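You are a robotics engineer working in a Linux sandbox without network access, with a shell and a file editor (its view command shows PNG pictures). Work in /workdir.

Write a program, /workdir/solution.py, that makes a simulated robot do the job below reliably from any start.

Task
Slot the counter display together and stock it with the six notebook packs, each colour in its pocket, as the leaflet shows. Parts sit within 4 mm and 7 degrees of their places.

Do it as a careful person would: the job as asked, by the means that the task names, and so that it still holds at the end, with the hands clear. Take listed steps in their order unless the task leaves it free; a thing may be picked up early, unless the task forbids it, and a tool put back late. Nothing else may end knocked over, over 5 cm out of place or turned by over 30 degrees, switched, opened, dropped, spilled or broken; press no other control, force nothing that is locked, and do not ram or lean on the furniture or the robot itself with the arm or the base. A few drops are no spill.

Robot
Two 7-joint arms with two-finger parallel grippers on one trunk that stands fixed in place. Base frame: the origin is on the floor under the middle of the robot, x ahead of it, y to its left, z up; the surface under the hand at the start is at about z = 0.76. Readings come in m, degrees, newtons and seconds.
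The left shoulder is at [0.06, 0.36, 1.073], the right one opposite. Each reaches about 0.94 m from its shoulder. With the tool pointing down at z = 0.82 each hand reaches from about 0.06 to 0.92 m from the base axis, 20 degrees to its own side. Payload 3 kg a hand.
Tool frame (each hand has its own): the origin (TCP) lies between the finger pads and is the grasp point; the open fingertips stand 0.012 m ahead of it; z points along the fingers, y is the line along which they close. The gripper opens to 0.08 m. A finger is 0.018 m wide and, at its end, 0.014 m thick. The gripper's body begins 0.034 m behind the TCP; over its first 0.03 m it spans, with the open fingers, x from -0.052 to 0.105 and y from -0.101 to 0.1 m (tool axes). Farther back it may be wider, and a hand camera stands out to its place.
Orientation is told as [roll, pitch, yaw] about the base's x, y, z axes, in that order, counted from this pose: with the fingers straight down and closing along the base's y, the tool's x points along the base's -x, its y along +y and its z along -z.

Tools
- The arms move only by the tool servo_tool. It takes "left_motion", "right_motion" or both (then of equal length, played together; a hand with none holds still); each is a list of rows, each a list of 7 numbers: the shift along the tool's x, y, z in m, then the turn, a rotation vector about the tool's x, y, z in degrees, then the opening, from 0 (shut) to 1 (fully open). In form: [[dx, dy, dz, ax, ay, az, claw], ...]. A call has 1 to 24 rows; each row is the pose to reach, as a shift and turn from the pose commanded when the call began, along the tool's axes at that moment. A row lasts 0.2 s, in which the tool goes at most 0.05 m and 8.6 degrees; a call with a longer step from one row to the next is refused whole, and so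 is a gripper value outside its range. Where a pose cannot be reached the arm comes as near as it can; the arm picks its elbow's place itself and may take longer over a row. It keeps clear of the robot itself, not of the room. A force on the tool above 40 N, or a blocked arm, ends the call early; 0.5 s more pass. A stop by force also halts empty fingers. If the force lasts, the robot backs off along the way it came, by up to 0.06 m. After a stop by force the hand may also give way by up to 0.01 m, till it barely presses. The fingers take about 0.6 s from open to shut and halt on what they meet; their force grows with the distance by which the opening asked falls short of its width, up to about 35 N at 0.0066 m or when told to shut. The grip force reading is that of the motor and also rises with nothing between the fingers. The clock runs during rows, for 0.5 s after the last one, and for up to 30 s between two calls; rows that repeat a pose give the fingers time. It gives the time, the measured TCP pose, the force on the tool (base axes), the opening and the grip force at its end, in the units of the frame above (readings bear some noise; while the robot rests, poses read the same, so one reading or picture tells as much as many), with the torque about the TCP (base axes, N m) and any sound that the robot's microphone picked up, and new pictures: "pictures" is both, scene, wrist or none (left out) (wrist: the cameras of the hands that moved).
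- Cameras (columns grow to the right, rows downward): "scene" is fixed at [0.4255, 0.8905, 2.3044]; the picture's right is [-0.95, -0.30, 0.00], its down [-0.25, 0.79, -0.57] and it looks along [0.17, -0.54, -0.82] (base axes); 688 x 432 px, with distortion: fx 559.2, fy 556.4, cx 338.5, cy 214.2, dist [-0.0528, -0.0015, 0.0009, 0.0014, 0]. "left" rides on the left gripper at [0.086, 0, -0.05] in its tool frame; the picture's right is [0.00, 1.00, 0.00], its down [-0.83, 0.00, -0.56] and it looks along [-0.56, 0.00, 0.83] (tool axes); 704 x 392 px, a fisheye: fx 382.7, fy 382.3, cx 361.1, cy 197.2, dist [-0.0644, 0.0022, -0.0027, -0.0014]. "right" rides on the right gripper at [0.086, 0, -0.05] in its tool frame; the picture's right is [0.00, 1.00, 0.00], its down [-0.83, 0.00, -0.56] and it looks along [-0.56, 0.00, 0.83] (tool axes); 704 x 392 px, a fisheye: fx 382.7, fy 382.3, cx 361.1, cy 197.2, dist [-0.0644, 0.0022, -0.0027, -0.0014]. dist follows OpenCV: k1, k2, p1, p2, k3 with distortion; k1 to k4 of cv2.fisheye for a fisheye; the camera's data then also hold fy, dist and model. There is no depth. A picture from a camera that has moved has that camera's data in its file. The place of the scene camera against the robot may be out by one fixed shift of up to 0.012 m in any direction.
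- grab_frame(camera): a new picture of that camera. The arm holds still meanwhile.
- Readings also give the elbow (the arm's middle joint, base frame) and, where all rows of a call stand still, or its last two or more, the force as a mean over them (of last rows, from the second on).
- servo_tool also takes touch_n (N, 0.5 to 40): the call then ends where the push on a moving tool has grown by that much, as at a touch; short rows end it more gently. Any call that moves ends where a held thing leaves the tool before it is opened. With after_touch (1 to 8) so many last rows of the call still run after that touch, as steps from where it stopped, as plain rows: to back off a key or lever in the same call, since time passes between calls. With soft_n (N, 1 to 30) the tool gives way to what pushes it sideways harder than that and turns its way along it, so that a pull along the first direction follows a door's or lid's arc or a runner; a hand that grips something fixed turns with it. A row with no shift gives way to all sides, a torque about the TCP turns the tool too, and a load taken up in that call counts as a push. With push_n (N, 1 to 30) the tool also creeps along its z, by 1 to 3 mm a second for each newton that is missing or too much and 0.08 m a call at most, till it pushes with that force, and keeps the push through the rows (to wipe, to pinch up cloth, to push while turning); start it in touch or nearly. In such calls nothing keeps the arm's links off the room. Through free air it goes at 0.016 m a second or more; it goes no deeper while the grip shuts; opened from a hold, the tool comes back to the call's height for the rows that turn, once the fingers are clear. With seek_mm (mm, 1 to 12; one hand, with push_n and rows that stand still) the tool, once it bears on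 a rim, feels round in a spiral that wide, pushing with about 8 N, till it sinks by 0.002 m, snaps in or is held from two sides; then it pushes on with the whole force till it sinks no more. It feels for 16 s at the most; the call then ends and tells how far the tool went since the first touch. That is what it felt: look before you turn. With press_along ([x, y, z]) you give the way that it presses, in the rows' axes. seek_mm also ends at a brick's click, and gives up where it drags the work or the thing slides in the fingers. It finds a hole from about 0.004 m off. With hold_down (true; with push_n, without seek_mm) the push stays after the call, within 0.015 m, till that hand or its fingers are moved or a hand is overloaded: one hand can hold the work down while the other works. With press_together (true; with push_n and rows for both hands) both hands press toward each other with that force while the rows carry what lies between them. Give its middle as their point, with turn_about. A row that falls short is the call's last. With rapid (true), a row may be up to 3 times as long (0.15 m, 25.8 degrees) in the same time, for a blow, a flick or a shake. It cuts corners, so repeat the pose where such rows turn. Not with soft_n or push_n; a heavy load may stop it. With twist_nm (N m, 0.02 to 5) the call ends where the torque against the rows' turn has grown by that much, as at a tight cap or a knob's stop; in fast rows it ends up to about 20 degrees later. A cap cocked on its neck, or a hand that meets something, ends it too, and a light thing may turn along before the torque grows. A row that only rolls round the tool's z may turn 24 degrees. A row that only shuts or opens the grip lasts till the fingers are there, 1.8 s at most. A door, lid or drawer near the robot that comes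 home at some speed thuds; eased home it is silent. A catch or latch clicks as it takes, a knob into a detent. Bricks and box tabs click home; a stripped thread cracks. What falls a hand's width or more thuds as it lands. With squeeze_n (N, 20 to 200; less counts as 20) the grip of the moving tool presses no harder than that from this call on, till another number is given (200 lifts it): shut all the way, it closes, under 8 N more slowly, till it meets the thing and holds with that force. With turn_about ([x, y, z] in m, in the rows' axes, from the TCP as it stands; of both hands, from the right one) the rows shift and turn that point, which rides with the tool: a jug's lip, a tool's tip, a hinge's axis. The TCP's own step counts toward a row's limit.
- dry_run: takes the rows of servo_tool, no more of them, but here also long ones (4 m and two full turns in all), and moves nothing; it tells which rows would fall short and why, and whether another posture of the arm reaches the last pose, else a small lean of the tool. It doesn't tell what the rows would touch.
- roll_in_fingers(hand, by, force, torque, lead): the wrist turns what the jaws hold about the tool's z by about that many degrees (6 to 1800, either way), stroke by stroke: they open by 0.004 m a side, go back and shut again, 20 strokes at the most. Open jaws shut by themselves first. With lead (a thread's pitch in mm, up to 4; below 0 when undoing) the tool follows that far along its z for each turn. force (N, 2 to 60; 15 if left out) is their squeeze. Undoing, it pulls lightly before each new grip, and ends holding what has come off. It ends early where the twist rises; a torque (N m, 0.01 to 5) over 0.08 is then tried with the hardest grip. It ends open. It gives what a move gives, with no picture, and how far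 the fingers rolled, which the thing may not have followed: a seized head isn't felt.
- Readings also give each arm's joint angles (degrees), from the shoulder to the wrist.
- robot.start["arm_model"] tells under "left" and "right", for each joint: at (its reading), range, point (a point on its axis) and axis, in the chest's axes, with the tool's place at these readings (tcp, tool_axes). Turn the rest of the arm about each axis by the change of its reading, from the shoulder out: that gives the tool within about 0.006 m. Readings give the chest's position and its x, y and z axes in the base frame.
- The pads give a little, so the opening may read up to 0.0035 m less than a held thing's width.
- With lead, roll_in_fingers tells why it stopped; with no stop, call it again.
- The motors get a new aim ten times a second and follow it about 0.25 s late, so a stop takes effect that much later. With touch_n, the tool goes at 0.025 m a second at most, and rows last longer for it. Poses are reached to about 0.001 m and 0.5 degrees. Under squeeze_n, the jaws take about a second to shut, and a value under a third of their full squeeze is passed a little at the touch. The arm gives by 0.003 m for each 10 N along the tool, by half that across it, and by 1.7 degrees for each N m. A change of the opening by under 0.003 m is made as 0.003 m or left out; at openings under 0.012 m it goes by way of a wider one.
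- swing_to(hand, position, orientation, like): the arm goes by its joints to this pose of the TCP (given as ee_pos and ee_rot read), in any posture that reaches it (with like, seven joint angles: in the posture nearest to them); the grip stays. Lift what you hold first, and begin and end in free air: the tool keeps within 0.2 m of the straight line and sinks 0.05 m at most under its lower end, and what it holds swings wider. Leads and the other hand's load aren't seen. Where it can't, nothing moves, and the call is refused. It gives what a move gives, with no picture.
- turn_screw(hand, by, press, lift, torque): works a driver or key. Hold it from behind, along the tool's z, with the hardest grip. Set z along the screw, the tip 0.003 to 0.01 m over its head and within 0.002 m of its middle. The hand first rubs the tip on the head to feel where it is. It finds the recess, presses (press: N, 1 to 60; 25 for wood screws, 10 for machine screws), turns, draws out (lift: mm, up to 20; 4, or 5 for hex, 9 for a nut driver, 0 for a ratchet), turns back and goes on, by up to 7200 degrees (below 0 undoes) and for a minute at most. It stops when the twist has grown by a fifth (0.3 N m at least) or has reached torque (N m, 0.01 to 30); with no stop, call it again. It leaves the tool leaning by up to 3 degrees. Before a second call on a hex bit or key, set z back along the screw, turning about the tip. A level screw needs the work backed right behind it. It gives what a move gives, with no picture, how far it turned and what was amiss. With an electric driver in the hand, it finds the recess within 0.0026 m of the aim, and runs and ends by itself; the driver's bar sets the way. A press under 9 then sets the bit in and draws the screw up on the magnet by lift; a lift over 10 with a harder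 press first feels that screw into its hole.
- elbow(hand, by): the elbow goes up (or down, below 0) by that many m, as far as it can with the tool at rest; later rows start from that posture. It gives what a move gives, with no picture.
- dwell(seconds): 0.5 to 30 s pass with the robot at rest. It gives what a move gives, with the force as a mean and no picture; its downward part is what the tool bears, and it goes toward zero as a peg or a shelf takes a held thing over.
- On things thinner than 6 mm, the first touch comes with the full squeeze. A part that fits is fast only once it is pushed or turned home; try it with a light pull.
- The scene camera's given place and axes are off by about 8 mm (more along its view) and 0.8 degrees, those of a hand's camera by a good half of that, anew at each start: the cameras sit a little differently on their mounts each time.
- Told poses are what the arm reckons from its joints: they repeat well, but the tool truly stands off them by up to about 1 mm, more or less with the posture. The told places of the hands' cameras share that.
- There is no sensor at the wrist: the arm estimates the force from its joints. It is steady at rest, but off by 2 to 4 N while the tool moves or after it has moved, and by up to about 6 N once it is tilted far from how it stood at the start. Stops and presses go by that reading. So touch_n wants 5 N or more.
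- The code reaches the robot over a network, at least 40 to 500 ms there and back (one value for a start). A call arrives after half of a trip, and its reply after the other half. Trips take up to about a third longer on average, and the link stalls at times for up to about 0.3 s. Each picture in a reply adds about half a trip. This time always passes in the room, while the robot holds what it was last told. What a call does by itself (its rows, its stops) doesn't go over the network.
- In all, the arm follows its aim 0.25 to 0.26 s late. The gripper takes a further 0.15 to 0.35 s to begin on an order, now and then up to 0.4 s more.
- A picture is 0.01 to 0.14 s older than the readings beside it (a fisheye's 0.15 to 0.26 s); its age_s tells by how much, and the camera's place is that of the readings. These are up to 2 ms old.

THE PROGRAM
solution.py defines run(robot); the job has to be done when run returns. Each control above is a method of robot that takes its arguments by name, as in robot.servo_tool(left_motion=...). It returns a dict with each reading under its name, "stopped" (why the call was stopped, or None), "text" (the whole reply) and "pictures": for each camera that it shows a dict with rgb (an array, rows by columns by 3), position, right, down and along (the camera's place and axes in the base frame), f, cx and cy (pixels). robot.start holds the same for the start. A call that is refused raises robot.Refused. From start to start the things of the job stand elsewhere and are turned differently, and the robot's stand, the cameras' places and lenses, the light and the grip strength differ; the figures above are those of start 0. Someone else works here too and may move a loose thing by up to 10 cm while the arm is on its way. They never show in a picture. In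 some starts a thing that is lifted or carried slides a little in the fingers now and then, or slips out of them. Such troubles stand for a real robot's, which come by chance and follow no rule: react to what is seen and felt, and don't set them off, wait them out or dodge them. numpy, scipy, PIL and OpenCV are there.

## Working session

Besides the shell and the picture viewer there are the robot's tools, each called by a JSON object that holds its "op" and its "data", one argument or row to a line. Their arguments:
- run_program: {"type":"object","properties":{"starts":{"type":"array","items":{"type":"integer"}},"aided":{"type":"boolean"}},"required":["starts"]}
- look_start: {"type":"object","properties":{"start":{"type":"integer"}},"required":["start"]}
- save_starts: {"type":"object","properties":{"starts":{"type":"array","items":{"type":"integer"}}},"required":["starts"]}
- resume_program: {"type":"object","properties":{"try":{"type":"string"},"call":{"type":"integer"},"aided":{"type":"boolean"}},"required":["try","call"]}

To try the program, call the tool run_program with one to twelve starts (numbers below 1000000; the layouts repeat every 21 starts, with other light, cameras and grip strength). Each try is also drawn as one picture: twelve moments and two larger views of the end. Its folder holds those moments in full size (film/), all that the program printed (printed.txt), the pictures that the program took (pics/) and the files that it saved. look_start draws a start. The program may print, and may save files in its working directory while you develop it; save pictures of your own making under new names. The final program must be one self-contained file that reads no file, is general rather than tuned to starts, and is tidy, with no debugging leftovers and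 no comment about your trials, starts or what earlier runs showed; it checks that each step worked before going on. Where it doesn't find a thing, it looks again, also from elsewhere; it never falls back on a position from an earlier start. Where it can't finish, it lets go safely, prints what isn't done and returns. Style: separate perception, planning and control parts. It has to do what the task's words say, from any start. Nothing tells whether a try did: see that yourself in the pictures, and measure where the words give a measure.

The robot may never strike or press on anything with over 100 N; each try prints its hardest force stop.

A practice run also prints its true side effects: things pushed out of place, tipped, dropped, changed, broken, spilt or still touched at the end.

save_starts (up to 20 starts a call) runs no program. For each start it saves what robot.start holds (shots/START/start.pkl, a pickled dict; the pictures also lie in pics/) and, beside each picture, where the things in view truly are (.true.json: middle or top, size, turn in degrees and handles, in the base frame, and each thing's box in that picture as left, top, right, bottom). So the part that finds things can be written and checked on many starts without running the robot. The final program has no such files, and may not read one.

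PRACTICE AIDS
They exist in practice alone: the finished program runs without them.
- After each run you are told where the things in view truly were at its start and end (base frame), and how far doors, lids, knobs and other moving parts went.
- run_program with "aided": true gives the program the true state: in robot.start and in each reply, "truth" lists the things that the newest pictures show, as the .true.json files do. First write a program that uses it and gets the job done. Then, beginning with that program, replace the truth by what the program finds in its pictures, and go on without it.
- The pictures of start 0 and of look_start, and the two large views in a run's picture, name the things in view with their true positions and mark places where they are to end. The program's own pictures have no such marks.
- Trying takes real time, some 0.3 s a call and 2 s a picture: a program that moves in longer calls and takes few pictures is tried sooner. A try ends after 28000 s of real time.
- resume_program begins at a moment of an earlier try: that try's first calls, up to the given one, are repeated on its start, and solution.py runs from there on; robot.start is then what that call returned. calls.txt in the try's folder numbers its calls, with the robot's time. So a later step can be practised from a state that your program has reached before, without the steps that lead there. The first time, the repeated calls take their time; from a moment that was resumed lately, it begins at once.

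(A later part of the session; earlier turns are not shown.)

```bash
cd /workdir && cat src/e_job.py
```

```text
# ======================================================================================
# JOB
# ======================================================================================

REST = {hand: tool_pose((0.38, 0.57 * SIDE[hand], 1.06)) for hand in HANDS}
SURVEYS = (
    (("left", (0.4, 0.22, 1.12), 0, 0), ("left", (0.6, 0.25, 1.12), 0, 0),
     ("right", (0.4, -0.2, 1.12), 0, 0), ("right", (0.62, -0.2, 1.13), -25, 0),
     ("right", (0.74, -0.4, 1.13), 10, -10)),
    (("left", (0.42, 0.45, 1.15), -50, 0), ("left", (0.66, 0.3, 1.15), -90, 0),
     ("left", (0.42, 0.15, 1.15), 30, 0), ("right", (0.42, -0.15, 1.15), -30, 0),
     ("right", (0.45, -0.5, 1.15), 40, 0), ("right", (0.72, -0.2, 1.15), -40, -10)),
)
ATTEMPTS = 7
OFFSETS = np.array([(0, 0, 0), (0, -1, 0), (0, 1.2, 0), (1, 0, 0), (-1, 0, 0), (0, -1.8, 0), (0, 2, 0)]) / 1000    # of the tries at a place
SEATED = 0.007                                  # a part this near to its floor is past all narrows


class Handling:
    """Moves the hands among the things on the table: looks, takes, hands over and puts down."""

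    def __init__(self, robot):
        self.arms, self.table = Arms(robot), Table()
        self.held = {}                  # hand: the grasp that it has made

    # ---- Moving and looking

    def view(self, hand):
        arms = self.arms
        return View(arms.picture(hand), hand, self.table.mounts[hand],
                    {h: arms.tool(h) for h in HANDS}, {h: arms.opening(h) for h in HANDS})

    def movers(self, hand):
        return hand_movers(self.arms.opening(hand), self.held.get(hand))

    def hand_at(self, hand):
        """The hand and its load, where they are now."""
        bodies = self.movers(hand)
        move_bodies(bodies, self.arms.aim[hand])
        return bodies

    def loaded_hand(self, hand):
        return self.hand_at(hand) if hand in self.held else []

    def go(self, hand, goal, make_way=True):
        """Takes a hand and its load along a free route; an idle hand in the way goes to rest first."""
        other = OTHER[hand]
        path, room = route(hand, self.arms.aim[hand], goal, self.movers(hand), self.table.scene() + self.loaded_hand(other))
        if room < -0.002:
            raise Trouble(f"there is no free way for the {hand} hand")
        if make_way and other not in self.held:
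            if clearance(self.movers(hand), path, self.hand_at(other), 0.08).min() < 0.065:
                self.rest(other)
        self.arms.travel(hand, path)

    def rest(self, hand, afresh=False):
        with suppress(FellShort):
            self.go(hand, REST[hand], make_way=False)
        if afresh or self.arms.wound_up(hand):
            self.arms.unwind(hand, REST[hand])

    def lower(self, hand, distance, newtons=8.0, narrows=()):
        """Goes down that far, gently at first, at last and past the narrows, which are given as depths.
        Returns how much of the way is left."""
        start = self.arms.tool(hand)[2, 3]
        self.arms.probe(hand, np.outer(cautious_steps(distance, [0.003, *narrows, distance - 0.003]), -EZ), newtons)
        return distance - (start - self.arms.tool(hand)[2, 3])

    def look_from(self, hand, tool):
        self.arms.set_opening(hand, FULL_OPENING)
        with suppress(FellShort):
            self.go(hand, tool)
        return self.view(hand)

    def lookout(self, hand, target, bearings, keep_off=(), **options):
        """Where an empty hand can see the target from. Its bearings count toward the other side."""
        return plan_lookout(hand, target, [-SIDE[hand] * bearing for bearing in bearings],
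                            self.table.scene(), [*self.loaded_hand(OTHER[hand]), *keep_off], **options)

    def look_at(self, hand, target, bearings, **options):
        tool = self.lookout(hand, target, bearings, **options)
        if tool is None:
            raise Trouble(f"the {hand} hand finds no place to look from")
        return self.look_from(hand, tool)

    def look_round(self, target):
        """Views of the table round the target, from high up and from one side after another."""
        near = "left" if target[1] > 0 else "right"
        for hand, bearing in ((near, 130), (near, 65), (near, 0), (OTHER[near], 50), (OTHER[near], 105), (near, -55)):
            tool = self.lookout(hand, np.array([*target[:2], TABLE_Z + 0.03]), (bearing, bearing - 20, bearing + 20),
                                distances=(0.38, 0.44, 0.5), slants=((65, 0), (52, 0)))
            if tool is not None and hand not in self.held:
                if OTHER[hand] not in self.held:
                    self.rest(OTHER[hand])
                yield self.look_from(hand, tool)

    def survey(self):
        views = []
        for hand in HANDS:
            self.arms.straight(hand, raised(self.arms.aim[hand], 1.12 - self.arms.aim[hand][2, 3]))
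        for stations in SURVEYS:
            for hand in HANDS:
                self.arms.straight(OTHER[hand], raised(REST[OTHER[hand]], 0.06), 0.045)
                for _, position, yaw, pitch in (station for station in stations if station[0] == hand):
                    self.arms.straight(hand, tool_pose(position, yaw, pitch), 0.045)
                    views.append(self.view(hand))
            missing = self.table.read(views)
            if missing is None:
                return
        raise Trouble(f"the {missing} was not found")

    def locate(self, body, views, span=0.012):
        """Makes sure of the place of the body and its group from these views, or else from further ones."""
        group = self.table.group_of(body)
        if self.table.confirm(views, group, span, [body for hand in self.held for body in self.hand_at(hand)[2:]]):
            return
        if group in self.table.loose:
            self.search_for(body)
            return
        views = []
        for view in self.look_round(group[0].middle):
            views.append(view)
            if self.table.find_again(views, group):
                return
        raise Trouble(f"the {group[0].name} is lost")

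    def search_for(self, part):
        """Looks for a part that is not where it was: round that place first, then farther off."""
        self.table.lose(part)
        views = []
        for shift in ((0, 0, 0), (-0.12, 0.14, 0), (-0.12, -0.14, 0), (0.16, 0, 0)):
            target, views = part.middle + shift, views[:2]
            for count, view in enumerate(self.look_round(target), 1):
                views.append(view)
                if count == 4 and self.table.find_lost(views, part, target):
                    return
            if len(views) > 1 and self.table.find_lost(views, part, target):
                return
        raise Trouble(f"the {part.name} is lost")

    # ---- Taking and putting down

    def take(self, plan, name):
        """Grips a part. The plan gives the grasp, with its part, for things as they stand now."""
        for _ in range(6):
            grasp = plan()
            if grasp is None:
                raise Trouble(f"the {name} cannot be gripped where it is")
            hand, part, tool = grasp.hand, grasp.part, as_gripped(grasp.part) @ grasp.grip
            views = [self.look_from(hand, within_reach(hand, backed_off(tool, STAND_OFF)))]
            stand_off = self.arms.aim[hand]
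            self.locate(part, views)
            distance, angle = gap_between(tool, as_gripped(part) @ grasp.grip)
            if distance > 0.008 or angle > 5 or self.arms.aim[hand] is not stand_off:
                continue
            if part in self.table.racked and not self.table.measure_racked(views, part):
                self.search_for(part)
            elif ways_to_take(part, [grasp], self.table.scene(), least=0.0) and self.close_on(grasp, as_gripped(part)):
                return hand
        raise Trouble(f"the {name} could not be gripped")

    def close_on(self, grasp, place):
        """Goes in from the stand-off, rights the part to that pose, and grips. Fingers that take a thin
        part by its edges first feel for what it lies on."""
        arms, hand, part, tool = self.arms, grasp.hand, grasp.part, place @ grasp.grip
        lean = ((part.pose - place) @ backed_off(grasp.grip, grasp.depth - FINGER_TIP))[:3, 3]
        steps = cautious_steps(grasp.depth + WAY_IN, [WAY_IN])
        part.snags.append(grasp.first_grip)
        arms.set_opening(hand, grasp.gape)
        arms.straight(hand, pose(lean) @ backed_off(tool, grasp.depth + WAY_IN), 0.015)
        if not arms.probe(hand, np.outer(steps, tool[:3, 2]) - np.outer(np.clip((steps - WAY_IN) / 0.009 - 0.4, 0, 1), lean)):
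            part.pose = place
            arms.settle(hand, tool, np.zeros(3), 0.0006)
            if grasp.depth < PLATE and arms.probe(hand, np.outer(np.arange(1, 6) * 0.001, tool[:3, 2]), 6):
                arms.straight(hand, backed_off(arms.aim[hand], 0.0004))
            asked, squeeze = hold_for(part, grasp)
            arms.set_opening(hand, asked, squeeze)
            if max(asked + 0.002, grasp.width - 0.003) < arms.opening(hand) < grasp.width + 0.003:
                self.held[hand] = grasp
                arms.gripping.add(hand)
                part.snags.pop()
                return True
            arms.set_opening(hand, grasp.gape)
        arms.straight(hand, within_reach(hand, backed_off(tool, STAND_OFF)), 0.015)
        return False

    def lift_out(self, hand):
        """A post that leans is wedged in its stand, and so it is set upright first."""
        arms, part = self.arms, self.held[hand].part
        part.homes.append(part.pose)
        self.table.remove(part)
        upright = stood_up(part.pose) if part.kind == "post" else part.pose
        tool = within_reach(hand, upright @ inverse(part.pose) @ arms.aim[hand])
        part.pose = upright
        lifted = within_reach(hand, pose(way_out(part, tool, self.movers(hand), self.table.scene())) @ tool)
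        arms.travel(hand, leg(hand, arms.aim[hand], tool, 0.003, 1.2) + [tool] + leg(hand, tool, lifted, 0.008))

    def let_go(self, hand):
        hold = self.held.pop(hand)
        self.arms.gripping.discard(hand)
        self.arms.set_opening(hand, hold.gape)
        with suppress(FellShort):
            self.arms.straight(hand, within_reach(hand, backed_off(self.arms.aim[hand], hold.depth + 0.018)), 0.012)

    def hand_over(self, giver, goal):
        """The other hand takes the part over, with a grasp that suits the goal or leads to one that does."""
        hold, taker = self.held[giver], OTHER[giver]
        part = hold.part
        takers, scene = [grasp for grasp, _ in goal.ways(all_grasps(part.kind))], self.table.scene()
        meeting = next(itertools.chain(meetings(hold, takers, scene), relays(hold, takers, scene)), None)
        if meeting is None:
            raise Trouble(f"the {part.name} cannot be handed over")
        grasp, place = meeting
        self.rest(taker)
        self.go(giver, place @ hold.grip)
        for _ in range(3):
            part.pose = self.arms.tool(giver) @ inverse(hold.flat_grip)
            views = [self.look_from(taker, backed_off(part.pose @ grasp.grip, STAND_OFF)), self.view(giver)]
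            before = part.pose
            if not self.table.measure_offered(views, part, self.arms.tool(giver)):
                raise Trouble(f"the {part.name} is not to be seen in the fingers")
            hold.grip = inverse(part.pose) @ self.arms.tool(giver)
            if gap_between(before @ grasp.grip, part.pose @ grasp.grip)[0] < 0.008 and self.close_on(grasp, part.pose):
                self.let_go(giver)
                self.rest(giver)
                return
        raise Trouble(f"the {part.name} could not be handed over")

    def pick(self, part, goal):
        """Gets the part into a hand in a way that suits the goal. Returns that hand and the part's pose there."""
        table = self.table
        for _ in range(5):
            if not self.held:
                if [part] in table.loose:
                    self.make_grippable(part, goal)
                self.lift_out(self.take(lambda: plan_pick(part, table.scene(), goal), part.name))
            (hand, hold), = self.held.items()
            for _, place in goal.ways([hold], least=0.0):
                return hand, place
            stops = (place for stop in plan_stops(part, goal, table.scene()) for _, place in stop.ways([hold], least=0.0))
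            place = next(stops, None)
            if place is None:
                self.hand_over(hand, goal)
            else:
                self.put_down(hand, place)
        raise Trouble(f"the {part.name} is held the wrong way")

    def put_down(self, hand, place):
        hold = self.held[hand]
        self.go(hand, raised(place @ hold.grip, 0.035))
        self.lower(hand, 0.037)
        hold.part.pose = max((place @ turn for turn in turns_of(hold.part)), key=lambda turned: turned[2, 2].round(2))
        self.table.loose.append([hold.part])
        self.let_go(hand)

    def put_aside(self, hand):
        """Puts what the hand holds on a free spot of the table, the way up that it is held."""
        hold = self.held[hand]
        held = self.arms.aim[hand] @ inverse(hold.grip)
        place = plan_aside(hold, held, self.table.scene())
        if place is None:
            raise Trouble(f"there is no room to put the {hold.part.name} down")
        self.put_down(hand, place)

    def free_hands(self):
        """After a step that went wrong: notes what has left the fingers, and takes empty hands into free air."""
        arms, table = self.arms, self.table
        for hand, hold in list(self.held.items()):
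            if hold.part in table.scene():
                self.let_go(hand)
            elif not arms.holds(hand):
                del self.held[hand]
                arms.gripping.discard(hand)
                if not self.held:
                    hold.part.pose = arms.tool(hand) @ inverse(hold.grip)
                    table.lose(hold.part)
        for hand in HANDS:
            if hand not in self.held:
                with suppress(FellShort):
                    for tool in (backed_off(arms.aim[hand], 0.04), raised(backed_off(arms.aim[hand], 0.04), 0.03)):
                        if tool[2, 3] < REST[hand][2, 3] + 0.1:
                            arms.straight(hand, within_reach(hand, tool), 0.015)

    # ---- Sliding things over the table

    def overlook(self, body):
        """A view of the whole of a thing on the table, from the nearer hand."""
        return self.look_at("left" if body.middle[1] > 0 else "right", body.middle, (25, 50, 0, 75),
                            distances=(0.3, 0.35, 0.4, 0.46), slants=((62, 0), (50, 0)))

    def hover(self, tools):
        """Brings shut hands over these poses. Two hands need their plain postures to come close together."""
        for hand in HANDS:
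            if hand not in tools or len(tools) > 1:
                self.rest(hand, afresh=hand in tools)
        for hand, tool in tools.items():
            self.arms.set_opening(hand, 0)
< truncated lines 300-489 >
...tep)) is None:
                self.clear_away([Body("reach", pose(part.middle), Shape().block(0.2, 0.2, 0.1, -0.1))])
            return
        for wanted in group[1:] if part.kind == "post" else [part]:
            if self.grasp_for(wanted, step) is None:
                grasp = self.grasp_for(wanted, step, [*table.display, *table.racked])
                if grasp is None:
                    self.pull_rack(group)
                else:
                    self.clear_away(hand_bodies(wanted.pose @ grasp.grip, FULL_OPENING))

    def height_over(self, hand, place):
        """How high the held part is over that place on the plinth."""
        return (self.arms.tool(hand) - self.table.display[0].pose @ place @ self.held[hand].grip)[2, 3]

    def carry_over(self, hand, place, lift):
        return self.table.display[0].pose @ raised(place, lift) @ self.held[hand].grip

    def measure_hold(self, hand, watcher):
        """Measures how the part sits in the fingers and where the display stands, from the holding
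        hand's view and the other's."""
        hold, views, tool = self.held[hand], [self.view(hand), watcher], self.arms.tool(hand)
        hold.part.pose = tool @ inverse(hold.flat_grip)
        self.locate(self.table.display[0], views, 0.004)
        if not self.table.measure_held(views, hold.part, tool):
            raise Trouble(f"the {hold.part.name} is not to be seen in the fingers")
        hold.grip = inverse(hold.part.pose) @ tool

    def align(self, hand, place, lift):
        """Brings the held part that high over its place, till the pictures show it there."""
        part = self.held[hand].part
        foot = part.shape.ends
        for _ in range(3):
            self.measure_hold(hand, self.view(OTHER[hand]))
            goal = self.table.display[0].pose @ raised(place, lift)
            miss = np.abs(apply(goal, foot) - apply(part.pose, foot))[:, :2].max()
            self.arms.settle(hand, goal @ self.held[hand].grip, apply(inverse(self.held[hand].grip), foot[1]))
            if miss < 0.0012:
                return

    def insert(self, hand, place):
        """Brings the held part into its place, as far down as the fingers have room. Returns how
        far it has yet to slide."""
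        table, hold = self.table, self.held[hand]
        part, plinth = hold.part, table.display[0]
        entering = entering_pose(part.kind, place, hand)
        low = lift_for([Body(part.kind, np.eye(4))], plinth.pose @ entering, table.display, 0.004)
        low += 0.003 * (part.kind == "post")
        high = low + 0.04
        self.go(hand, self.carry_over(hand, entering, high))
        bearings = {"panel": (70, 55, 85), "post": (100, 115, 85)}.get(part.kind, (45, 30, 60))
        upright = hand_bodies(self.carry_over(hand, place, 0), 0) if part.kind == "post" else []
        watcher = self.look_at(OTHER[hand], apply(plinth.pose @ entering, (0, 0, low + 0.02)), bearings, keep_off=upright)
        for attempt in range(1 if part.kind == "header" else 4):
            offset = OFFSETS[part.misses % len(OFFSETS)]
            self.measure_hold(hand, self.view(OTHER[hand]) if attempt else watcher)
            self.arms.straight(hand, self.carry_over(hand, entering, max(low, self.height_over(hand, entering))))
            descent = leg(hand, self.arms.aim[hand], self.carry_over(hand, entering, low), 0.0033)
            if self.arms.follow({hand: descent}, touch_n=8):
                if part.kind == "post":
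                    self.note_length(hand, entering)
            else:
                self.align(hand, pose(offset) @ entering, low)
                drop = max(lift_for(hand_movers(opening), self.carry_over(hand, place, 0), table.display, 0.0015)
                           for opening in (hold.width, hold.gape))
                if drop > POCKETED.get(part.kind, 0.0) + GUIDED.get(part.kind, 0.004):
                    raise Trouble(f"the {part.name} has slid in the fingers")
                if part.kind == "panel":
                    self.slot_in(hand, entering, place)
                elif part.kind == "post":
                    self.plug_in(hand, entering, place)
                elif part.kind in POCKETED:
                    self.slide_in(hand, place, drop, offset)
                elif part.kind in BOARD_HEIGHT:
                    self.work_in(hand, place, drop)
                else:
                    self.lower(hand, self.height_over(hand, place) + 0.0035)
                if self.has_gone_in(hand, place, drop):
                    return drop
            part.misses += 1
            self.arms.straight(hand, raised(self.arms.aim[hand], high - self.height_over(hand, entering)), 0.01)
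        raise Trouble(f"the {part.name} does not go in")

    def has_gone_in(self, hand, place, drop):
        """A plate that catches at one end turns in the fingers, and so it is looked at once more."""
        part = self.held[hand].part
        most = POST_SLOT / 2 if part.kind == "header" else max(drop + 0.003, SEATED)
        if not part.thin or self.height_over(hand, place) >= most:
            return self.height_over(hand, place) < most
        self.measure_hold(hand, self.view(OTHER[hand]))
        heights = (apply(part.pose, part.shape.ends) - apply(self.table.display[0].pose @ place, part.shape.ends))[:, 2]
        return heights.max() < most + 0.002

    def work_in(self, hand, place, drop):
        """Lowers the held part into its place. Where it catches, it is wiggled under a light push."""
        part = self.held[hand].part
        for _ in range(4):
            height = self.height_over(hand, place)
            self.lower(hand, height - (drop or -0.0035), 8, [height - NOTCH_ENTRY] * (part.kind in BOARD_HEIGHT))
            height = self.height_over(hand, place)
            if height < max(drop + 0.003, SEATED):
                return
            self.arms.wiggle(hand, raised(self.table.display[0].pose @ place, height), 0.002)
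            if not max(drop + 0.003, SEATED) < self.height_over(hand, place) < height - 0.002:
                return

    def slide_in(self, hand, place, drop, offset):
        """A pocket's back wall is higher than its front: the part keeps off that wall till it is
        past its top, and then goes down close along it."""
        arms = self.arms
        if self.lower(hand, min(0.011, self.height_over(hand, place) - drop)) < 0.002:
            shift = self.table.display[0].pose[:3, :3] @ (0.002 * EY - offset)
            arms.follow({hand: [pose(shift) @ arms.aim[hand]] * 2})
            if self.height_over(hand, place) > drop + 0.001:
                self.work_in(hand, place, drop)

    def slot_in(self, hand, entering, place):
        """A panel's back corner finds the slot first; then its foot follows and is levelled."""
        arms, across = self.arms, self.table.display[0].pose[:3, 0]
        grip, deep = self.held[hand].grip, SLOT_DEPTH - 0.012
        for width in (0, 0.003, 0.0045):
            if self.height_over(hand, entering) > deep + 0.003:
                if width:
                    sweep = [across * width * share - 0.001 * EZ for share in np.sin(np.linspace(0, 2 * np.pi, 21))]
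                    arms.follow({hand: [pose(shift) @ arms.aim[hand] for shift in sweep]})
                self.lower(hand, self.height_over(hand, entering) - deep, 6)
        if self.height_over(hand, entering) <= deep + 0.003:
            level = arms.aim[hand] @ inverse(entering @ grip) @ place @ grip
            arms.follow({hand: leg(hand, arms.aim[hand], level, 0.002, 0.8)})
            self.lower(hand, self.height_over(hand, place) + 0.0035)

    def note_length(self, hand, entering):
        """A leaning post that touches the rim of its hole shows how far it reaches out of the
        fingers. Returns by how much that was misjudged."""
        hold, error = self.held[hand], self.height_over(hand, entering) - (SLOT_DEPTH - 0.0015)
        hold.grip = raised(hold.grip, error)
        return abs(error)

    def plug_in(self, hand, entering, place):
        """A post's lowest corner dips into the hole and is led into that corner of it; then the
        post is set upright and goes down."""
        arms, way = self.arms, self.table.display[0].pose[:3, :3] @ post_corner(hand)
        if self.lower(hand, self.height_over(hand, entering) - 0.012, 6) > 0.001:
            if self.note_length(hand, entering) > 0.006:
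                return
            slope = np.tan(np.radians(POST_LEAN))
            shifts = np.outer(np.linspace(0, POST_INSET + 0.0035, 8), way - slope * EZ) + 0.0003 * EZ
            arms.follow({hand: [pose(shift) @ arms.aim[hand] for shift in shifts]})
            if self.lower(hand, self.height_over(hand, entering) - 0.0125, 6) > 0.0015:
                return
        upright = self.carry_over(hand, place, self.height_over(hand, entering))
        arms.follow({hand: leg(hand, arms.aim[hand], upright, 0.005, 1.2)})
        self.lower(hand, self.height_over(hand, place) + 0.0035)

    def release(self, hand, place, drop):
        """Lets the part go in its place. Where it has a way to slide yet, the fingers guide it."""
        hold = self.held[hand]
        hold.part.pose = self.table.display[0].pose @ place
        self.table.display.append(hold.part)
        if drop:
            self.arms.set_opening(hand, hold.width + 0.003)
        self.let_go(hand)
        self.arms.set_opening(hand, FULL_OPENING)

    def check(self, step, views):
        """Measures where the step's part has come to stand on the display."""
        self.locate(self.table.display[0], views, 0.004)
        if not (self.table.measure_fitted(views, step.part) and self.table.sits(step.part, step.place)):
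            self.table.lose(step.part)
            raise Trouble(f"the {step.name} does not sit in its place")

    def true_up(self, step):
        """Looks at a post from its side and from the front. If it leans, sets it upright between the fingers."""
        arms, table, post = self.arms, self.table, step.part
        hands = [hand for hand in HANDS if hand not in self.held]
        hand = max(hands, key=lambda hand: -SIDE[hand] * step.place[0, 3])
        for attempt in range(3):
            views = [self.look_at(hand, post.middle + 0.07 * EZ, (bearing, bearing - 15, bearing + 15)) for bearing in (100, 15)]
            self.check(step, views)
            if post.fallen:
                post.pose = right_way_round(views, post, table.scene(), post.pose)
                if not table.sits(post, step.place):
                    table.remove(post)
                    table.loose.append([post])
                    raise Trouble("a post is in the wrong way round")
            place = table.display[0].pose @ step.place
            grasp = plan_true_up(post, place, table.scene(without=[post]), hands) if leans(post) else None
            if grasp is None or attempt == 2:
                break
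            hand, tool = grasp.hand, place @ grasp.grip
            self.go(hand, backed_off(tool, STAND_OFF))
            arms.set_opening(hand, grasp.gape)
            if not arms.probe(hand, np.outer(cautious_steps(STAND_OFF, [STAND_OFF]), tool[:3, 2])):
                for opening in (POST_SIDE + 0.008, POST_SIDE + 0.002, grasp.gape):
                    arms.set_opening(hand, opening)
                post.pose = turned_like(post, place)
            arms.straight(hand, backed_off(tool, STAND_OFF), 0.012)
        if leans(post):
            raise Trouble("a post leans")
        post.pose = turned_like(post, place)

    def fit(self, step):
        if [step] != self.steps_left()[:1]:
            return
        if step.part is None:
            step.part = self.choose(step)
        for hand in HANDS:
            if hand in self.held and self.held[hand].part is not step.part:
                self.put_aside(hand)
            if hand not in self.held and self.arms.wound_up(hand):
                self.rest(hand)
        if step.name == "header":
            for hand in self.held:
                self.rest(hand)
            for post in (step for step in self.steps if step.name == "post"):
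                self.true_up(post)
        if not self.held:
            self.make_handy(step)
        hand, place = self.pick(step.part, self.goal_for(step.part, step))
        place = inverse(self.table.display[0].pose) @ place
        self.release(hand, place, self.insert(hand, place))
        self.check(step, [self.view(hand), self.view(OTHER[hand])])

    # ---- The whole job

    def steps_left(self):
        return [step for step in self.steps if step.part not in self.table.display]

    def recover(self, afresh):
        """Brings hands and beliefs back in order after a step that went wrong; afresh, also the postures."""
        table = self.table
        self.free_hands()
        for hand in HANDS:
            if afresh:
                self.rest(hand, afresh)
        for hand, hold in list(self.held.items()):
            if hold.part not in [step.part for step in self.steps]:
                self.put_aside(hand)
        for part in list(table.lost):
            steps = [step for step in self.steps_left() if step.name == part.name]
            part.homes += [table.display[0].pose @ step.place for step in steps]
            self.search_for(part)
            for step in steps:
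                if table.sits(part, step.place):
                    for other in steps:
                        other.part = part if other is step else None
                    table.remove(part)
                    table.display.append(part)

    def persist(self, action, *arguments):
        """Does one thing, with fresh attempts where it goes wrong."""
        fell_short = False
        for attempt in range(ATTEMPTS):
            try:
                if attempt:
                    self.recover(fell_short)
                return action(*arguments)
            except Trouble as trouble:
                if attempt == ATTEMPTS - 1:
                    raise
                print(f"Trying again: {trouble}.")
                fell_short = isinstance(trouble, FellShort)

    def work(self):
        for action in (self.survey, self.bring_plinth, self.calibrate):
            self.persist(action)
        while self.steps_left():
            self.persist(self.fit, self.steps_left()[0])
            self.persist(self.return_racks)

    def finish(self):
        """Puts down what is still held, and takes the hands clear."""
        with suppress(Trouble):
            self.free_hands()
        for hand in HANDS:
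            with suppress(Trouble):
                if hand in self.held:
                    self.put_aside(hand)
                self.rest(hand)


def run(robot):
    job = Job(robot)
    try:
        job.work()
        print("The display is built and stocked.")
    except Trouble as trouble:
        print(f"Giving up: {trouble}. Not in place: {', '.join(step.name for step in job.steps_left())}.")
    finally:
        job.finish()
```

```bash
cd /workdir && sed -n 298,492p src/e_job.py
```

```text
        for hand, tool in tools.items():
            self.arms.set_opening(hand, 0)
            self.go(hand, raised(tool, 0.05), make_way=False)

    def rise_and_see(self, hands, body, place):
        """Lifts the hands off a thing that they were to slide to that place, and sees how far it came."""
        aim, group, start = self.arms.aim, self.table.group_of(body), body.pose
        self.arms.follow({hand: [raised(aim[hand], lift) for lift in (0.01, 0.04, 0.07)] for hand in hands})
        aim.update({hand: self.arms.tool(hand) for hand in hands})
        place_bodies(group, place)
        views = [self.overlook(body)]
        self.table.track(views, group, start)
        self.locate(body, views)

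    def drag(self, body, hand, tools, newtons):
        """Draws a thing over the table with shut fingertips on its top."""
        arms = self.arms
        self.hover({hand: tools[0]})
        arms.straight(hand, raised(tools[0], 0.008))
        touched = self.lower(hand, 0.016, 6) > 0.001
        start = arms.tool(hand)
        if touched:
            arms.draw(hand, [tool[:3, 3] - tools[0][:3, 3] for tool in tools], newtons)
        shift = pose((arms.tool(hand) - start)[:3, 3] * (1, 1, 0))
        self.rise_and_see([hand], body, come_to_rest(body.shape, shift @ body.pose))

    def nudge(self, part, handy):
        """Draws a part to a place where it is handy. Tells whether there was a way to."""
        plan = plan_nudge(part, self.table.scene(), handy)
        if plan is not None:
            self.drag(part, *plan, 16 if part.kind == "pack" else 6)
        return plan is not None

    def make_grippable(self, part, goal):
        """Draws a loose part to where it can be gripped."""
        for _ in range(3):
            if plan_pick(part, self.table.scene(), goal) or not self.nudge(part, functools.partial(plan_pick, goal=goal)):
                return


class Job(Handling):
    """The leaflet's steps, and what has to be made ready for them."""

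    def __init__(self, robot):
        super().__init__(robot)
        self.steps = leaflet()
        self.site, self.homes = None, {}

    # ---- Making room

    def frame_at_site(self):
        return [Body("plinth", self.site), *self.table.display[1:],
                *(Body(step.name, self.site @ step.place) for step in self.steps_left()
                  if step.name == "panel" or step.name in BOARD_HEIGHT)]

    def clear_away(self, zone):
        """Sets aside the risers that stand in the zone, or where they could not be gripped later."""
        table, frame, left = self.table, self.frame_at_site(), []

        def fine(riser, others):
            place = next(step.place for step in self.steps if step.name == riser.kind)
            pocket = Goal(riser, self.site @ place, frame, POCKETED[riser.kind])
            return room_for(riser, riser.pose, zone)[0] >= 0.02 and plan_grasp(riser, others + frame, pocket) is not None

        def goals_for(riser):
            others = table.scene(without=[riser])
            low, high = sorted(rack[0].pose[1, 3] for rack in table.racks[:2])
            spots = table_spots(riser.middle, (low - 0.115, high + 0.25))
            rooms = room_for(riser, spots, [*others, *frame, *zone])
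            for margin, (spot, room) in itertools.product((0.05, 0.025), zip(spots, rooms)):
                if room >= margin and fine(Body(riser.kind, spot), others):
                    yield Goal(riser, spot, others)

        for _ in range(12):
            risers = [part for part, in table.loose if "riser" in part.kind and part not in left
                      and not fine(part, table.scene(without=[part, *table.display]))]
            if not risers:
                return
            free = [riser for riser in risers if plan_grasp(riser, table.scene())]
            riser = max(free or risers, key=lambda body: body.middle[2])
            if not free and riser.pose[2, 2] > 0.99 and self.nudge(riser, functools.partial(plan_grasp, least=0.008)):
                continue
            goals = itertools.tee(itertools.islice(goals_for(riser), 40))
            goal = next(itertools.chain((goal for goal in goals[0] if plan_grasp(riser, table.scene(), goal)), goals[1]), None)
            if goal is not None:
                self.put_down(*self.pick(riser, goal))
            elif room_for(riser, riser.pose, zone)[0] >= 0.005:
                left.append(riser)
            else:
                raise Trouble(f"there is no room for the {riser.name}")
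        raise Trouble("the risers could not be set aside")

    def bring_plinth(self):
        """Turns the plinth to face the robot, and slides it to where both hands reach all of it."""
        table, plinth = self.table, self.table.display[0]
        self.site = plan_site(plinth, table.racked)
        for attempt in range(14):
            slack = 1 + attempt // 9
            facing = abs(turn_to(plinth.pose, self.site)) < slack * SITE_TURN
            goal = self.site if facing else pose(-TURNING_ROOM * EX) @ self.site
            distance = gap_between(plinth.pose, goal)[0]
            if facing and distance < slack * SITE_SHIFT:
                self.site = plinth.pose
                return
            self.clear_away(swept_by(plinth, goal))
            if attempt == 0:
                self.locate(plinth, [self.overlook(plinth)])
            if distance > (0.1 if facing else 0.035) or not self.carry_plinth(goal):
                self.drag_plinth(goal)
        raise Trouble("the plinth could not be brought within reach")

    def drag_plinth(self, goal):
        display = self.table.display
        plan = plan_drag(display[0], goal, self.table.scene(without=display))
        if plan is None:
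            raise Trouble("no hand gets at the plinth")
        self.drag(display[0], *plan, 16)

    def carry_plinth(self, goal):
        """Takes the plinth some way between both hands, with risers set aside for them. Tells whether there was a way."""
        arms, table, plinth = self.arms, self.table, self.table.display[0]
        plan = plan_carry(plinth, goal, table.racked)
        if plan is None:
            return False
        paths, place = plan
        if any(len(free_run(hand, path, table.scene(without=[plinth]))) < len(path) for hand, path in paths.items()):
            hands = [body for path in paths.values() for tool in path for body in hand_bodies(tool, 0)]
            self.clear_away(swept_by(plinth, goal) + hands)
        self.hover({hand: path[0] for hand, path in paths.items()})
        down = {hand: [raised(path[0], lift) for lift in np.linspace(0.045, 0, 10)] for hand, path in paths.items()}
        if not arms.follow(down, touch_n=10):
            arms.follow(paths)
        self.rise_and_see(HANDS, plinth, place)
        return True

    def calibrate(self):
        plinth, views = self.table.display[0], []
        for hand in HANDS:
            for bearing, distance in ((0, 0.24), (85, 0.3), (160, 0.24), (60, 0.2)):
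                views.append(self.look_at(hand, plinth.middle, (bearing, bearing - 20, bearing + 20),
                                          distances=distance + np.array([0, 0.04, 0.08, 0.14]), slants=((60, 0),)))
        self.locate(plinth, views)
        if self.table.calibrate(views, [self.table.display]) < 0.75:
            raise Trouble("the cameras do not agree on the plinth")
        self.table.slack = 0.0005

    def fixtures(self, rack):
        """The things round a rack that cannot be set aside."""
        return [body for group in (self.table.display, *self.table.racks) if group is not rack for body in group]

    def slide_rack(self, rack, place):
        """Slides a rack over the table by one of the parts in it."""
        self.clear_away([Body(rack[0].kind, place)])
        hand = self.take(lambda: plan_handle(rack, place, self.table.scene(without=rack)), rack[0].name)
        motion = place @ inverse(rack[0].pose)
        self.arms.follow({hand: leg(hand, self.arms.aim[hand], motion @ self.arms.aim[hand], 0.005, 2)})
        self.let_go(hand)
        self.rise_and_see([hand], rack[0], place)

    def pull_rack(self, rack):
        place = plan_pull(rack, self.homes.setdefault(rack[0], rack[0].pose), self.fixtures(rack))
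        if place is not None:
            self.slide_rack(rack, place)

    def return_racks(self):
        """A rack goes back as soon as its far parts are out."""
        for rack in self.table.racks[:2]:
            home = self.homes.get(rack[0], rack[0].pose)
            if rack[1:] and gap_between(rack[0].pose, home)[0] > 0.03 and all_handy(rack, home, self.fixtures(rack)):
                self.slide_rack(rack, home)

    # ---- Fitting a part

    def goal_for(self, part, step):
        table = self.table
        return Goal(part, table.display[0].pose @ step.place, table.scene(), POCKETED.get(part.kind, 0.0))

    def grasp_for(self, part, step, scene=None):
        return plan_grasp(part, scene or self.table.scene(), self.goal_for(part, step))

    def choose(self, step):
        """The handiest part for the step; of the panels, the foremost."""
        parts = [part for part in self.table.scene(without=self.table.display) if part.name == step.name]
        return min(parts, key=lambda part: (part.kind != "panel" and cost_of(self.grasp_for(part, step)), part.middle[0]))

    def make_handy(self, step):
        """Makes room round a part that has no plain grasp, or draws its rack nearer. The near post
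        is the handle of the stand, and so it waits till the far one is in reach."""
        table, part = self.table, step.part
        group = table.group_of(part)
        if group in table.loose:
            if plan_pick(part, table.scene(), self.goal_for(part, step)) is None:
                self.clear_away([Body("reach", pose(part.middle), Shape().block(0.2, 0.2, 0.1, -0.1))])
            return
        for wanted in group[1:] if part.kind == "post" else [part]:
```

```bash
cd /workdir && sed -n 180,520p src/c_planning.py
```

```text
    way = max(ways, key=lambda way: room_along(tool, way) + 0.0005 * way[2])
    lifts = np.arange(0.035, 0.13, 0.015)
    return way * next((lift for lift in lifts if room_along(pose(way * lift) @ tool, EZ) > 0), lifts[-1])


def lift_for(movers, tool, scene, room):
    """How far the tool has to be raised till its bodies have that much room."""
    lifts = np.arange(0, 0.3, 0.001)
    enough = clearance(movers, [raised(tool, lift) for lift in lifts], scene, room + 0.001) >= room
    return lifts[np.argmax(enough)]


class Grasp:
    """A way to take a part: the hand, the tool's pose in the part's frame, the width between
    the fingers and how far they reach down the part's sides; once it is chosen, also the part.
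    Where the part has to be tipped up first, the hook is the open hand under it."""

    def __init__(self, hand, grip, width, depth, cost):
        self.hand, self.grip, self.width, self.depth, self.cost = hand, grip, width, depth, cost
        self.part, self.hook, self.first_grip = None, None, grip

    @property
    def gape(self):
        """How far the fingers open round the part."""
        return min(FULL_OPENING, self.width + (0.006 if self.width == PACK_THICKNESS else 0.011))

    @property
    def flat_grip(self):
        """The grip as the pads allow it: the part lies flat between them, and can only slide and turn there."""
        return self.first_grip @ step_pose(pose_step(inverse(self.first_grip) @ self.grip) * (1, 0, 1, 0, 1, 0))

    def changed(self, **values):
        grasp = copy.copy(self)
        vars(grasp).update(values)
        return grasp


def both_ways(*values):
    return sorted({sign * value for value in values for sign in (-1, 1)})


# The plain grips on an upright part: places along its top edge, depths of the fingertips under
# that edge, and turns of the tool about its closing line. Deep grips bear a part that slides a little.
PLAIN_GRIPS = {
    "panel": ((NOTCH_AT[-1],), (0.04, 0.032, 0.024), (0,)),
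    **dict.fromkeys([*BOARD_HEIGHT, "header"],
                    (both_ways(0, 0.035, 0.05, 0.058, 0.068), (0.04, 0.032, 0.024, 0.018, 0.013), (0,))),
    "low riser": (both_ways(0, 0.015, 0.03), (0.024, 0.013), both_ways(0, 20)),
    "tall riser": (both_ways(0, 0.015, 0.03), (0.04, 0.026, 0.013), both_ways(0, 20)),
    "pack": (both_ways(0, 0.012, 0.024, 0.034), (0.036, 0.027, 0.0175), both_ways(0, 15, 30)),
    "post": (both_ways(0, 0.007), (0.04, 0.024), both_ways(*range(0, 70, 6))),
}


def grasps_along(shape, frame, width, alongs, depths, pitches):
    """The grasps over one side of a part. The frame's z points out of that side, its y is the closing line."""
    found = []
    for along, depth, pitch, yaw in itertools.product(alongs, depths, pitches, (0, 180)):
        grip = frame @ tool_pose((along, 0, FINGER_TIP - depth)) @ pose(pitch=pitch, yaw=yaw)
        sight = inverse(grip) @ pose(shape.middle)
        poor_view = sight[0, 3] > 0.002
        lever = np.linalg.norm(np.cross(grip[:3, 3] - shape.middle, frame[:3, 2]))
        found.append(Grasp(None, grip, width, depth, 20 * lever - 100 * depth + abs(pitch) / 20 + 2 * poor_view))
    rooms = clearance(hand_movers(found[0].gape), [grasp.grip for grasp in found], [Body("part", np.eye(4), shape)])
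    return [grasp.changed(hand=hand) for grasp, room in zip(found, rooms) if room > 0.0003 for hand in HANDS]


@functools.cache
def plain_grasps(kind):
    shape = SHAPES[kind]
    return grasps_along(shape, pose(shape.size * EZ), PACK_THICKNESS if kind == "pack" else shape.size[1], *PLAIN_GRIPS[kind])


def pinches(kind):
    """The blocks of a part that fit between the fingers, each with the axis along which they close."""
    shape = SHAPES[kind]
    low, high = shape.lows.min(0), shape.highs.max(0)
    if kind == "pack":
        return [(shape.lows[1] * (1, 1, 0), shape.highs[1], 1)]
    found = [(low, high, axis) for axis in range(3) if shape.size[axis] < FULL_OPENING - 0.004]
    if kind == "panel":
        found.append((low, np.array([2 * NOTCH_AT[0] - low[0], high[1], BOARD_HEIGHT["price board"] + SLOT_DEPTH]), 2))
    return found


def side_frames(low, high, closing):
    """The four sides of a block round its closing line: each one's frame, its length, and the depth under it."""
    size, axes = high - low, np.eye(3)
    for out in (sign * axes[axis] for axis in range(3) if axis != closing for sign in (1, -1)):
        frame = pose((low + high + out * size) / 2)
        frame[:3, :3] = np.transpose([np.cross(axes[closing], out), axes[closing], out])
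        yield frame, np.abs(frame[:3, 0]) @ size, np.abs(out) @ size


@functools.cache
def all_grasps(kind):
    """The grasps for a part that lies in any pose."""
    shape, found = SHAPES[kind], []
    for low, high, closing in pinches(kind):
        for frame, length, room in side_frames(low, high, closing):
            span = max(0.0, length / 2 - 0.012)
            alongs = np.linspace(-span, span, 1 + 2 * round(span / 0.024))
            depths = (0.002, 0.008) if room <= PLATE else [d for d in (0.012, 0.024, 0.038) if d < room + 0.011]
            pitches = both_ways(0, 15, 30) if room <= PLATE else both_ways(0, 20, 40, 60)
            found += grasps_along(shape, frame, round((high - low)[closing], 4), alongs, depths, pitches)
    on_part = [np.any(np.all((shape.lows - 0.003 < point) & (point < shape.highs + 0.003), axis=1))
               for point in (apply(grasp.grip, (0, 0, FINGER_TIP - min(grasp.depth / 2, 0.009))) for grasp in found)]
    found = list(itertools.compress(found, on_part))
    return plain_grasps(kind) + [grasp.changed(cost=grasp.cost + 1.5 + 3 * (abs(grasp.grip[2, 1]) > 0.5)) for grasp in found]


def hold_for(part, grasp):
    """The opening to ask for and the hardest squeeze: the risers are light cartons."""
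    if "riser" in part.kind:
        return grasp.width - 0.004, 20
    return 0.0, 24 if grasp.width == PACK_THICKNESS else 200


def in_reach(options, place):
    """The grasps with which their hands can come to the part there, hold it and lift it a little."""
    found = []
    for hand in HANDS:
        own = [grasp for grasp in options if grasp.hand == hand]
        tools = place @ np.reshape([grasp.grip for grasp in own], (-1, 4, 4))
        outside = tools @ step_pose(np.outer([-grasp.depth - WAY_IN for grasp in own], np.eye(6)[2]))
        able = (reaches(hand, tools) & reaches(hand, raised(tools, 0.035)) & reaches(hand, outside)
                & (tilt_of(tools) <= STEEPEST))
        strain = 3 * np.maximum(Wrist(hand, tools).stretch - 0.5, 0) + np.maximum(tilt_of(tools) - 30, 0) / 15
        found += [own[i].changed(cost=own[i].cost + strain[i]) for i in np.flatnonzero(able)]
    return found


def with_room(options, place, scene, backs=(0,), least=0.0015, ample=0.0075):
    """The grasps whose hands have room there, and on the last stretch of their way in; the best first."""
    for back in backs:
        found = []
        for gape in {grasp.gape for grasp in options}:
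            own = [grasp for grasp in options if grasp.gape == gape]
            tools = backed_off(place @ np.array([grasp.grip for grasp in own]), back)
            rooms = clearance(hand_movers(gape if back < STAND_OFF else FULL_OPENING), tools, scene, ample)
            found += [grasp.changed(cost=grasp.cost + (back == 0) * 200 * (ample - room))
                      for grasp, room in zip(own, rooms) if room >= least]
        options = found
    return sorted(options, key=lambda grasp: grasp.cost)


def usable(options, place, scene, backs=(0,), least=0.0015):
    """The grasps for which hand and forearm have reach and room with the part at that place."""
    found = []
    options = with_room(in_reach(options, place), place, [*scene, TABLE], backs, least, least + 0.006)
    for hand in HANDS:
        own = [grasp for grasp in options if grasp.hand == hand]
        if own:
            tools = place @ np.array([grasp.grip for grasp in own])
            rooms = [arm_room(hand, backed_off(tools, back), [*scene, TABLE]) for back in {0, max(backs)}]
            found += itertools.compress(own, np.min(rooms, axis=0) >= 0.005)
    return sorted(found, key=lambda grasp: grasp.cost)


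def ways_to_take(part, options, scene, least=0.0015):
    """The grasps with which the part can be taken where it is; those that have snagged come last.
    A board that leans toward the part gives way to the fingers."""
    def snags(grasp):
        return sum(np.abs(grasp.grip - grip).max() < 0.4 and gap_between(grasp.grip, grip)[0] < 0.02 for grip in part.snags)

    leaning = [body for body in scene if body is not part and body.thin and leans(body)]
    firm = [body for body in scene if body is not part and body not in leaning]
    firm += [Body(body.kind, as_gripped(body)) for body in leaning]
    options = usable(options, as_gripped(part), firm, APPROACH, least)
    options = with_room(options, as_gripped(part), leaning, least=-0.006, ample=least)
    return sorted((grasp.changed(part=part, cost=grasp.cost + 2.5 * snags(grasp)) for grasp in options), key=cost_of)


def ways_to_hook(part, scene):
    """A part that lies on its face and juts out over something can be tipped up about its far edge
    on the lower finger, till it lies along the fingers. The grasps that end so."""
    found, place, others = [], as_gripped(part), [body for body in scene if body is not part]
    corners = apply(place, part.shape.corners)
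    for grasp in all_grasps(part.kind):
        tool, middle = place @ grasp.grip, apply(inverse(grasp.grip), part.shape.middle)
        if abs(tool[2, 1]) < 0.9 or np.abs(grasp.grip[:3, 2]).max() < 0.999 or grasp.depth != 0.024 or abs(middle[0]) > 0.04:
            continue
        ahead, lower = unit(tool[:3, 2] * (1, 1, 0)), -np.sign(tool[2, 1])
        pivot = pose(corners[np.argmax(corners @ (ahead - EZ))])
        edge = apply(tool, (0, lower * grasp.width / 2, FINGER_TIP - grasp.depth))
        for tilt, under in itertools.product((45, 38), (0.015, 0.01)):
            tipped = pivot @ step_pose([0, 0, 0, *np.cross(EZ, ahead) * (tilt_of(tool) - tilt)]) @ inverse(pivot) @ place
            pad = apply(tipped @ grasp.grip, (0, lower * (FULL_OPENING / 2 - 0.002), FINGER_TIP - under))
            hook = grasp.changed(grip=inverse(place) @ pose(edge - pad) @ tipped @ grasp.grip, width=FULL_OPENING, depth=0.03)
            if ways_to_take(part, [hook], scene) and usable([grasp.changed(width=FULL_OPENING)], tipped, others):
                found.append(grasp.changed(part=part, hook=hook, tipping=inverse(place) @ tipped,
                                           cost=grasp.cost - 200 * under + 2.5 * len(part.snags)))
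                break
    return sorted(found, key=cost_of)


class Goal:
    """Where a part is to go: its poses there, the things round it, and from how high it may be let go."""

    def __init__(self, part, place, scene, drop=0.0):
        self.places, self.drop = [place @ turn for turn in turns_of(part)], drop
        self.scene = [body for body in scene if body is not part]

    def ways(self, options, least=0.0015, backs=(0,)):
        """The grasps that suit the goal, each with the pose that it gives the part; the best first."""
        found = [(grasp, place) for place in self.places
                 for grasp in usable(options, raised(place, self.drop), self.scene, backs, least)]
        return sorted(found, key=lambda way: way[0].cost)


def plan_grasp(part, scene, goal=None, least=0.0015):
    """The best plain grasp that has reach and room both where the part is and at its goal."""
    options = ways_to_take(part, plain_grasps(part.kind), scene, least)
    if goal is not None:
        options = [grasp for grasp, _ in goal.ways(options)]
    return options[0] if options else None


def cost_of(grasp):
    return np.inf if grasp is None else grasp.cost


def plan_pick(part, scene, goal):
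    """A grasp for a part in any pose: one that suits the goal, or else one that leads to such a grasp
    by way of the table or of the other hand."""
    grasp = plan_grasp(part, scene, goal)
    if grasp is not None and not part.snags:
        return grasp
    options = ways_to_take(part, all_grasps(part.kind), scene) or ways_to_hook(part, scene)
    others = [body for body in scene if body is not part]
    direct = next((grasp for grasp, _ in goal.ways(options)), None)
    options = [grasp for grasp in options if grasp.cost + 6 < cost_of(direct)]
    if not options:
        return direct
    takers = [grasp for grasp, _ in goal.ways(all_grasps(part.kind))]
    givers = options[:6] + options[6::1 + len(options) // 30]
    stops = [] if direct else plan_stops(part, goal, others)
    ways = itertools.chain((grasp for stop in stops for grasp, _ in stop.ways(options)),
                           (giver for giver in givers if any(meetings(giver, takers, others))),
                           (giver for giver in givers[:12] if any(relays(giver, takers, others))))
    return next(ways, direct)


def plan_stops(part, goal, scene):
    """The ways to stand a riser or a pack on the table for a new grip: first those from which it can
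    go to the goal, then those from which it can go to one of these."""
    turns = {"pack": [pose()], "low riser": [pose(), pose(pitch=90)],
             "tall riser": [pose(), pose(pitch=90), pose(roll=90)]}.get(part.kind, [])
    spots = [spot for spot in table_spots(np.array([0.5, 0, TABLE_Z]), (-0.45, 0.45)) if not yaw_of(spot)]
    rooms = clearance([Body("spot", np.eye(4), Shape().block(0.1, 0.1, 0.15))], spots, scene, 0.1)
    sides = np.array([spot[1, 3] for spot in spots])
    spots = [spots[np.argmax(np.where(side * sides > 0.1, rooms, -1) - 0.01 * np.abs(sides))] for side in SIDE.values()]
    places = [come_to_rest(part.shape, spot @ pose(yaw=yaw) @ turn @ pose(-part.shape.middle))
              for spot in spots for turn in turns for yaw in range(0, 180 if part.reversible else 360, 45)]
    stops = [Goal(part, place, scene) for place in places if room_for(part, place, scene)[0] >= 0.015]

    def grips(ways):
        return {(grasp.hand, grasp.grip.tobytes()): grasp.cost for grasp, _ in ways[::-1]}

    offers, found = {stop: grips(stop.ways(all_grasps(part.kind), 0.003, APPROACH)) for stop in stops}, []
    wanted = grips(goal.ways(all_grasps(part.kind))) if stops else {}
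    for _ in range(2):
        costs = {stop: min((cost + wanted[key] for key, cost in offer.items() if key in wanted), default=np.inf)
                 for stop, offer in offers.items() if stop not in found}
        level = sorted((stop for stop in costs if costs[stop] < np.inf), key=costs.get)
        wanted = {key: cost + costs[stop] for stop in level[::-1] for key, cost in offers[stop].items()}
        found += level
    return found


MEETINGS = np.array([pose((x, y, z), yaw, pitch, roll) for x in (0.45, 0.55, 0.68) for y in (0, 0.13, -0.13)
                     for z in (0.93, 1.02, 1.12) for yaw in both_ways(0, 30) for pitch in both_ways(0, 25)
                     for roll in both_ways(0, 20)])


def meetings(giver, takers, scene):
    """The ways in which one hand can offer its part so that the other gets one of the takers' grasps:
    each as that grasp and the part's pose."""
    part = giver.part
    giving = [body for back in (0, 0.04) for body in hand_bodies(backed_off(giver.grip, back), giver.gape)]
    wrist = apply(giver.grip, (0, 0, -WRIST_TO_TCP))
    takers = [grasp for grasp in takers if grasp.hand != giver.hand
              and np.linalg.norm(apply(grasp.grip, (0, 0, -WRIST_TO_TCP)) - wrist) > WRISTS_APART]
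    takers = with_room(takers, np.eye(4), giving, (0, 0.035, STAND_OFF), HANDS_APART, HANDS_APART + 0.006)
    for taker in takers[:6] + takers[6::1 + len(takers) // 14]:
        grips = {grasp.hand: grasp.grip for grasp in (giver, taker)}
        across = unit(apply(grips["left"], (0, 0, -WRIST_TO_TCP)) - apply(grips["right"], (0, 0, -WRIST_TO_TCP)))
        up = -grips["left"][:3, 2] - grips["right"][:3, 2] + 0.05 * grips["left"][:3, 0] + 0.04 * grips["right"][:3, 0]
        up = unit(up - (up @ across) * across)
        frame = pose((giver.grip + taker.grip)[:3, 3] / 2)
        frame[:3, :3] = np.transpose([np.cross(across, up), across, up])
        places = MEETINGS @ inverse(frame)
        able, strain = np.ones(len(places), bool), 3 * places[:, 2, 3] + 2 * np.abs(places[:, 1, 3])
        for hand, back in itertools.product(HANDS, (0, STAND_OFF)):
            tools = backed_off(places @ grips[hand], back)
            arm = Wrist(hand, tools)
            able &= reaches(hand, tools) & (tilt_of(tools) < 100)
            strain += (tilt_of(tools) / 70) ** 2 + ((arm.bend - 70) / 70) ** 2 + (arm.twist / TWIST_SPAN) ** 4
        movers = [Body(part.kind, np.eye(4)), *giving, *hand_bodies(backed_off(taker.grip, 0.03), FULL_OPENING)]
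        places = places[able][np.argsort(strain[able])[:60]]
        places = places[clearance(movers, places, [*scene, TABLE]) >= 0.05]
        if len(places):
            yield taker.changed(part=part), places[0]


def relays(giver, takers, scene):
    """The meetings after which the first hand can take the part back with one of the takers' grasps."""
    firm = [grasp for grasp in all_grasps(giver.part.kind) if grasp.depth > 0.02]
    return (meeting for meeting in meetings(giver, firm, scene) if any(meetings(meeting[0], takers, scene)))


def cautious_steps(distance, narrows):
    """Steps along a way; they are shortest round the depths at which something may be met."""
    depths = np.linspace(0, distance, int(np.ceil(max(distance, 0) / 0.0011)) + 1)[1:]
    near = np.abs(depths[:, None] - narrows).min(1) < 0.0045
    return depths[near | (np.arange(len(depths))[::-1] % 3 == 0)]


POST_LEAN, POST_INSET = 8.0, 0.003


def post_corner(hand):
    """Toward which corner of its hole a post is led: the back one on the hand's own side."""
    return np.array([-SIDE[hand], 1.0, 0])


def entering_pose(kind, place, hand):
    """How a part goes down toward its place: a panel with its back corner first, a post leaning
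    with one corner well inside the hole, and a part for a pocket a little off the back wall."""
    if kind == "panel":
        corner = pose((0.07, 0, 0))
        return place @ corner @ pose(pitch=2.5) @ inverse(corner)
    if kind == "post":
        way = post_corner(hand)
        corner = pose(place[:3, 3] + way * POST_SIDE / 2)
        return corner @ step_pose([*-way * POST_INSET, *np.cross(EZ, way) * POST_LEAN]) @ inverse(corner) @ place
    return pose((0, -0.0015 * (kind in POCKETED), 0)) @ place


def plan_true_up(post, place, scene, hands):
```

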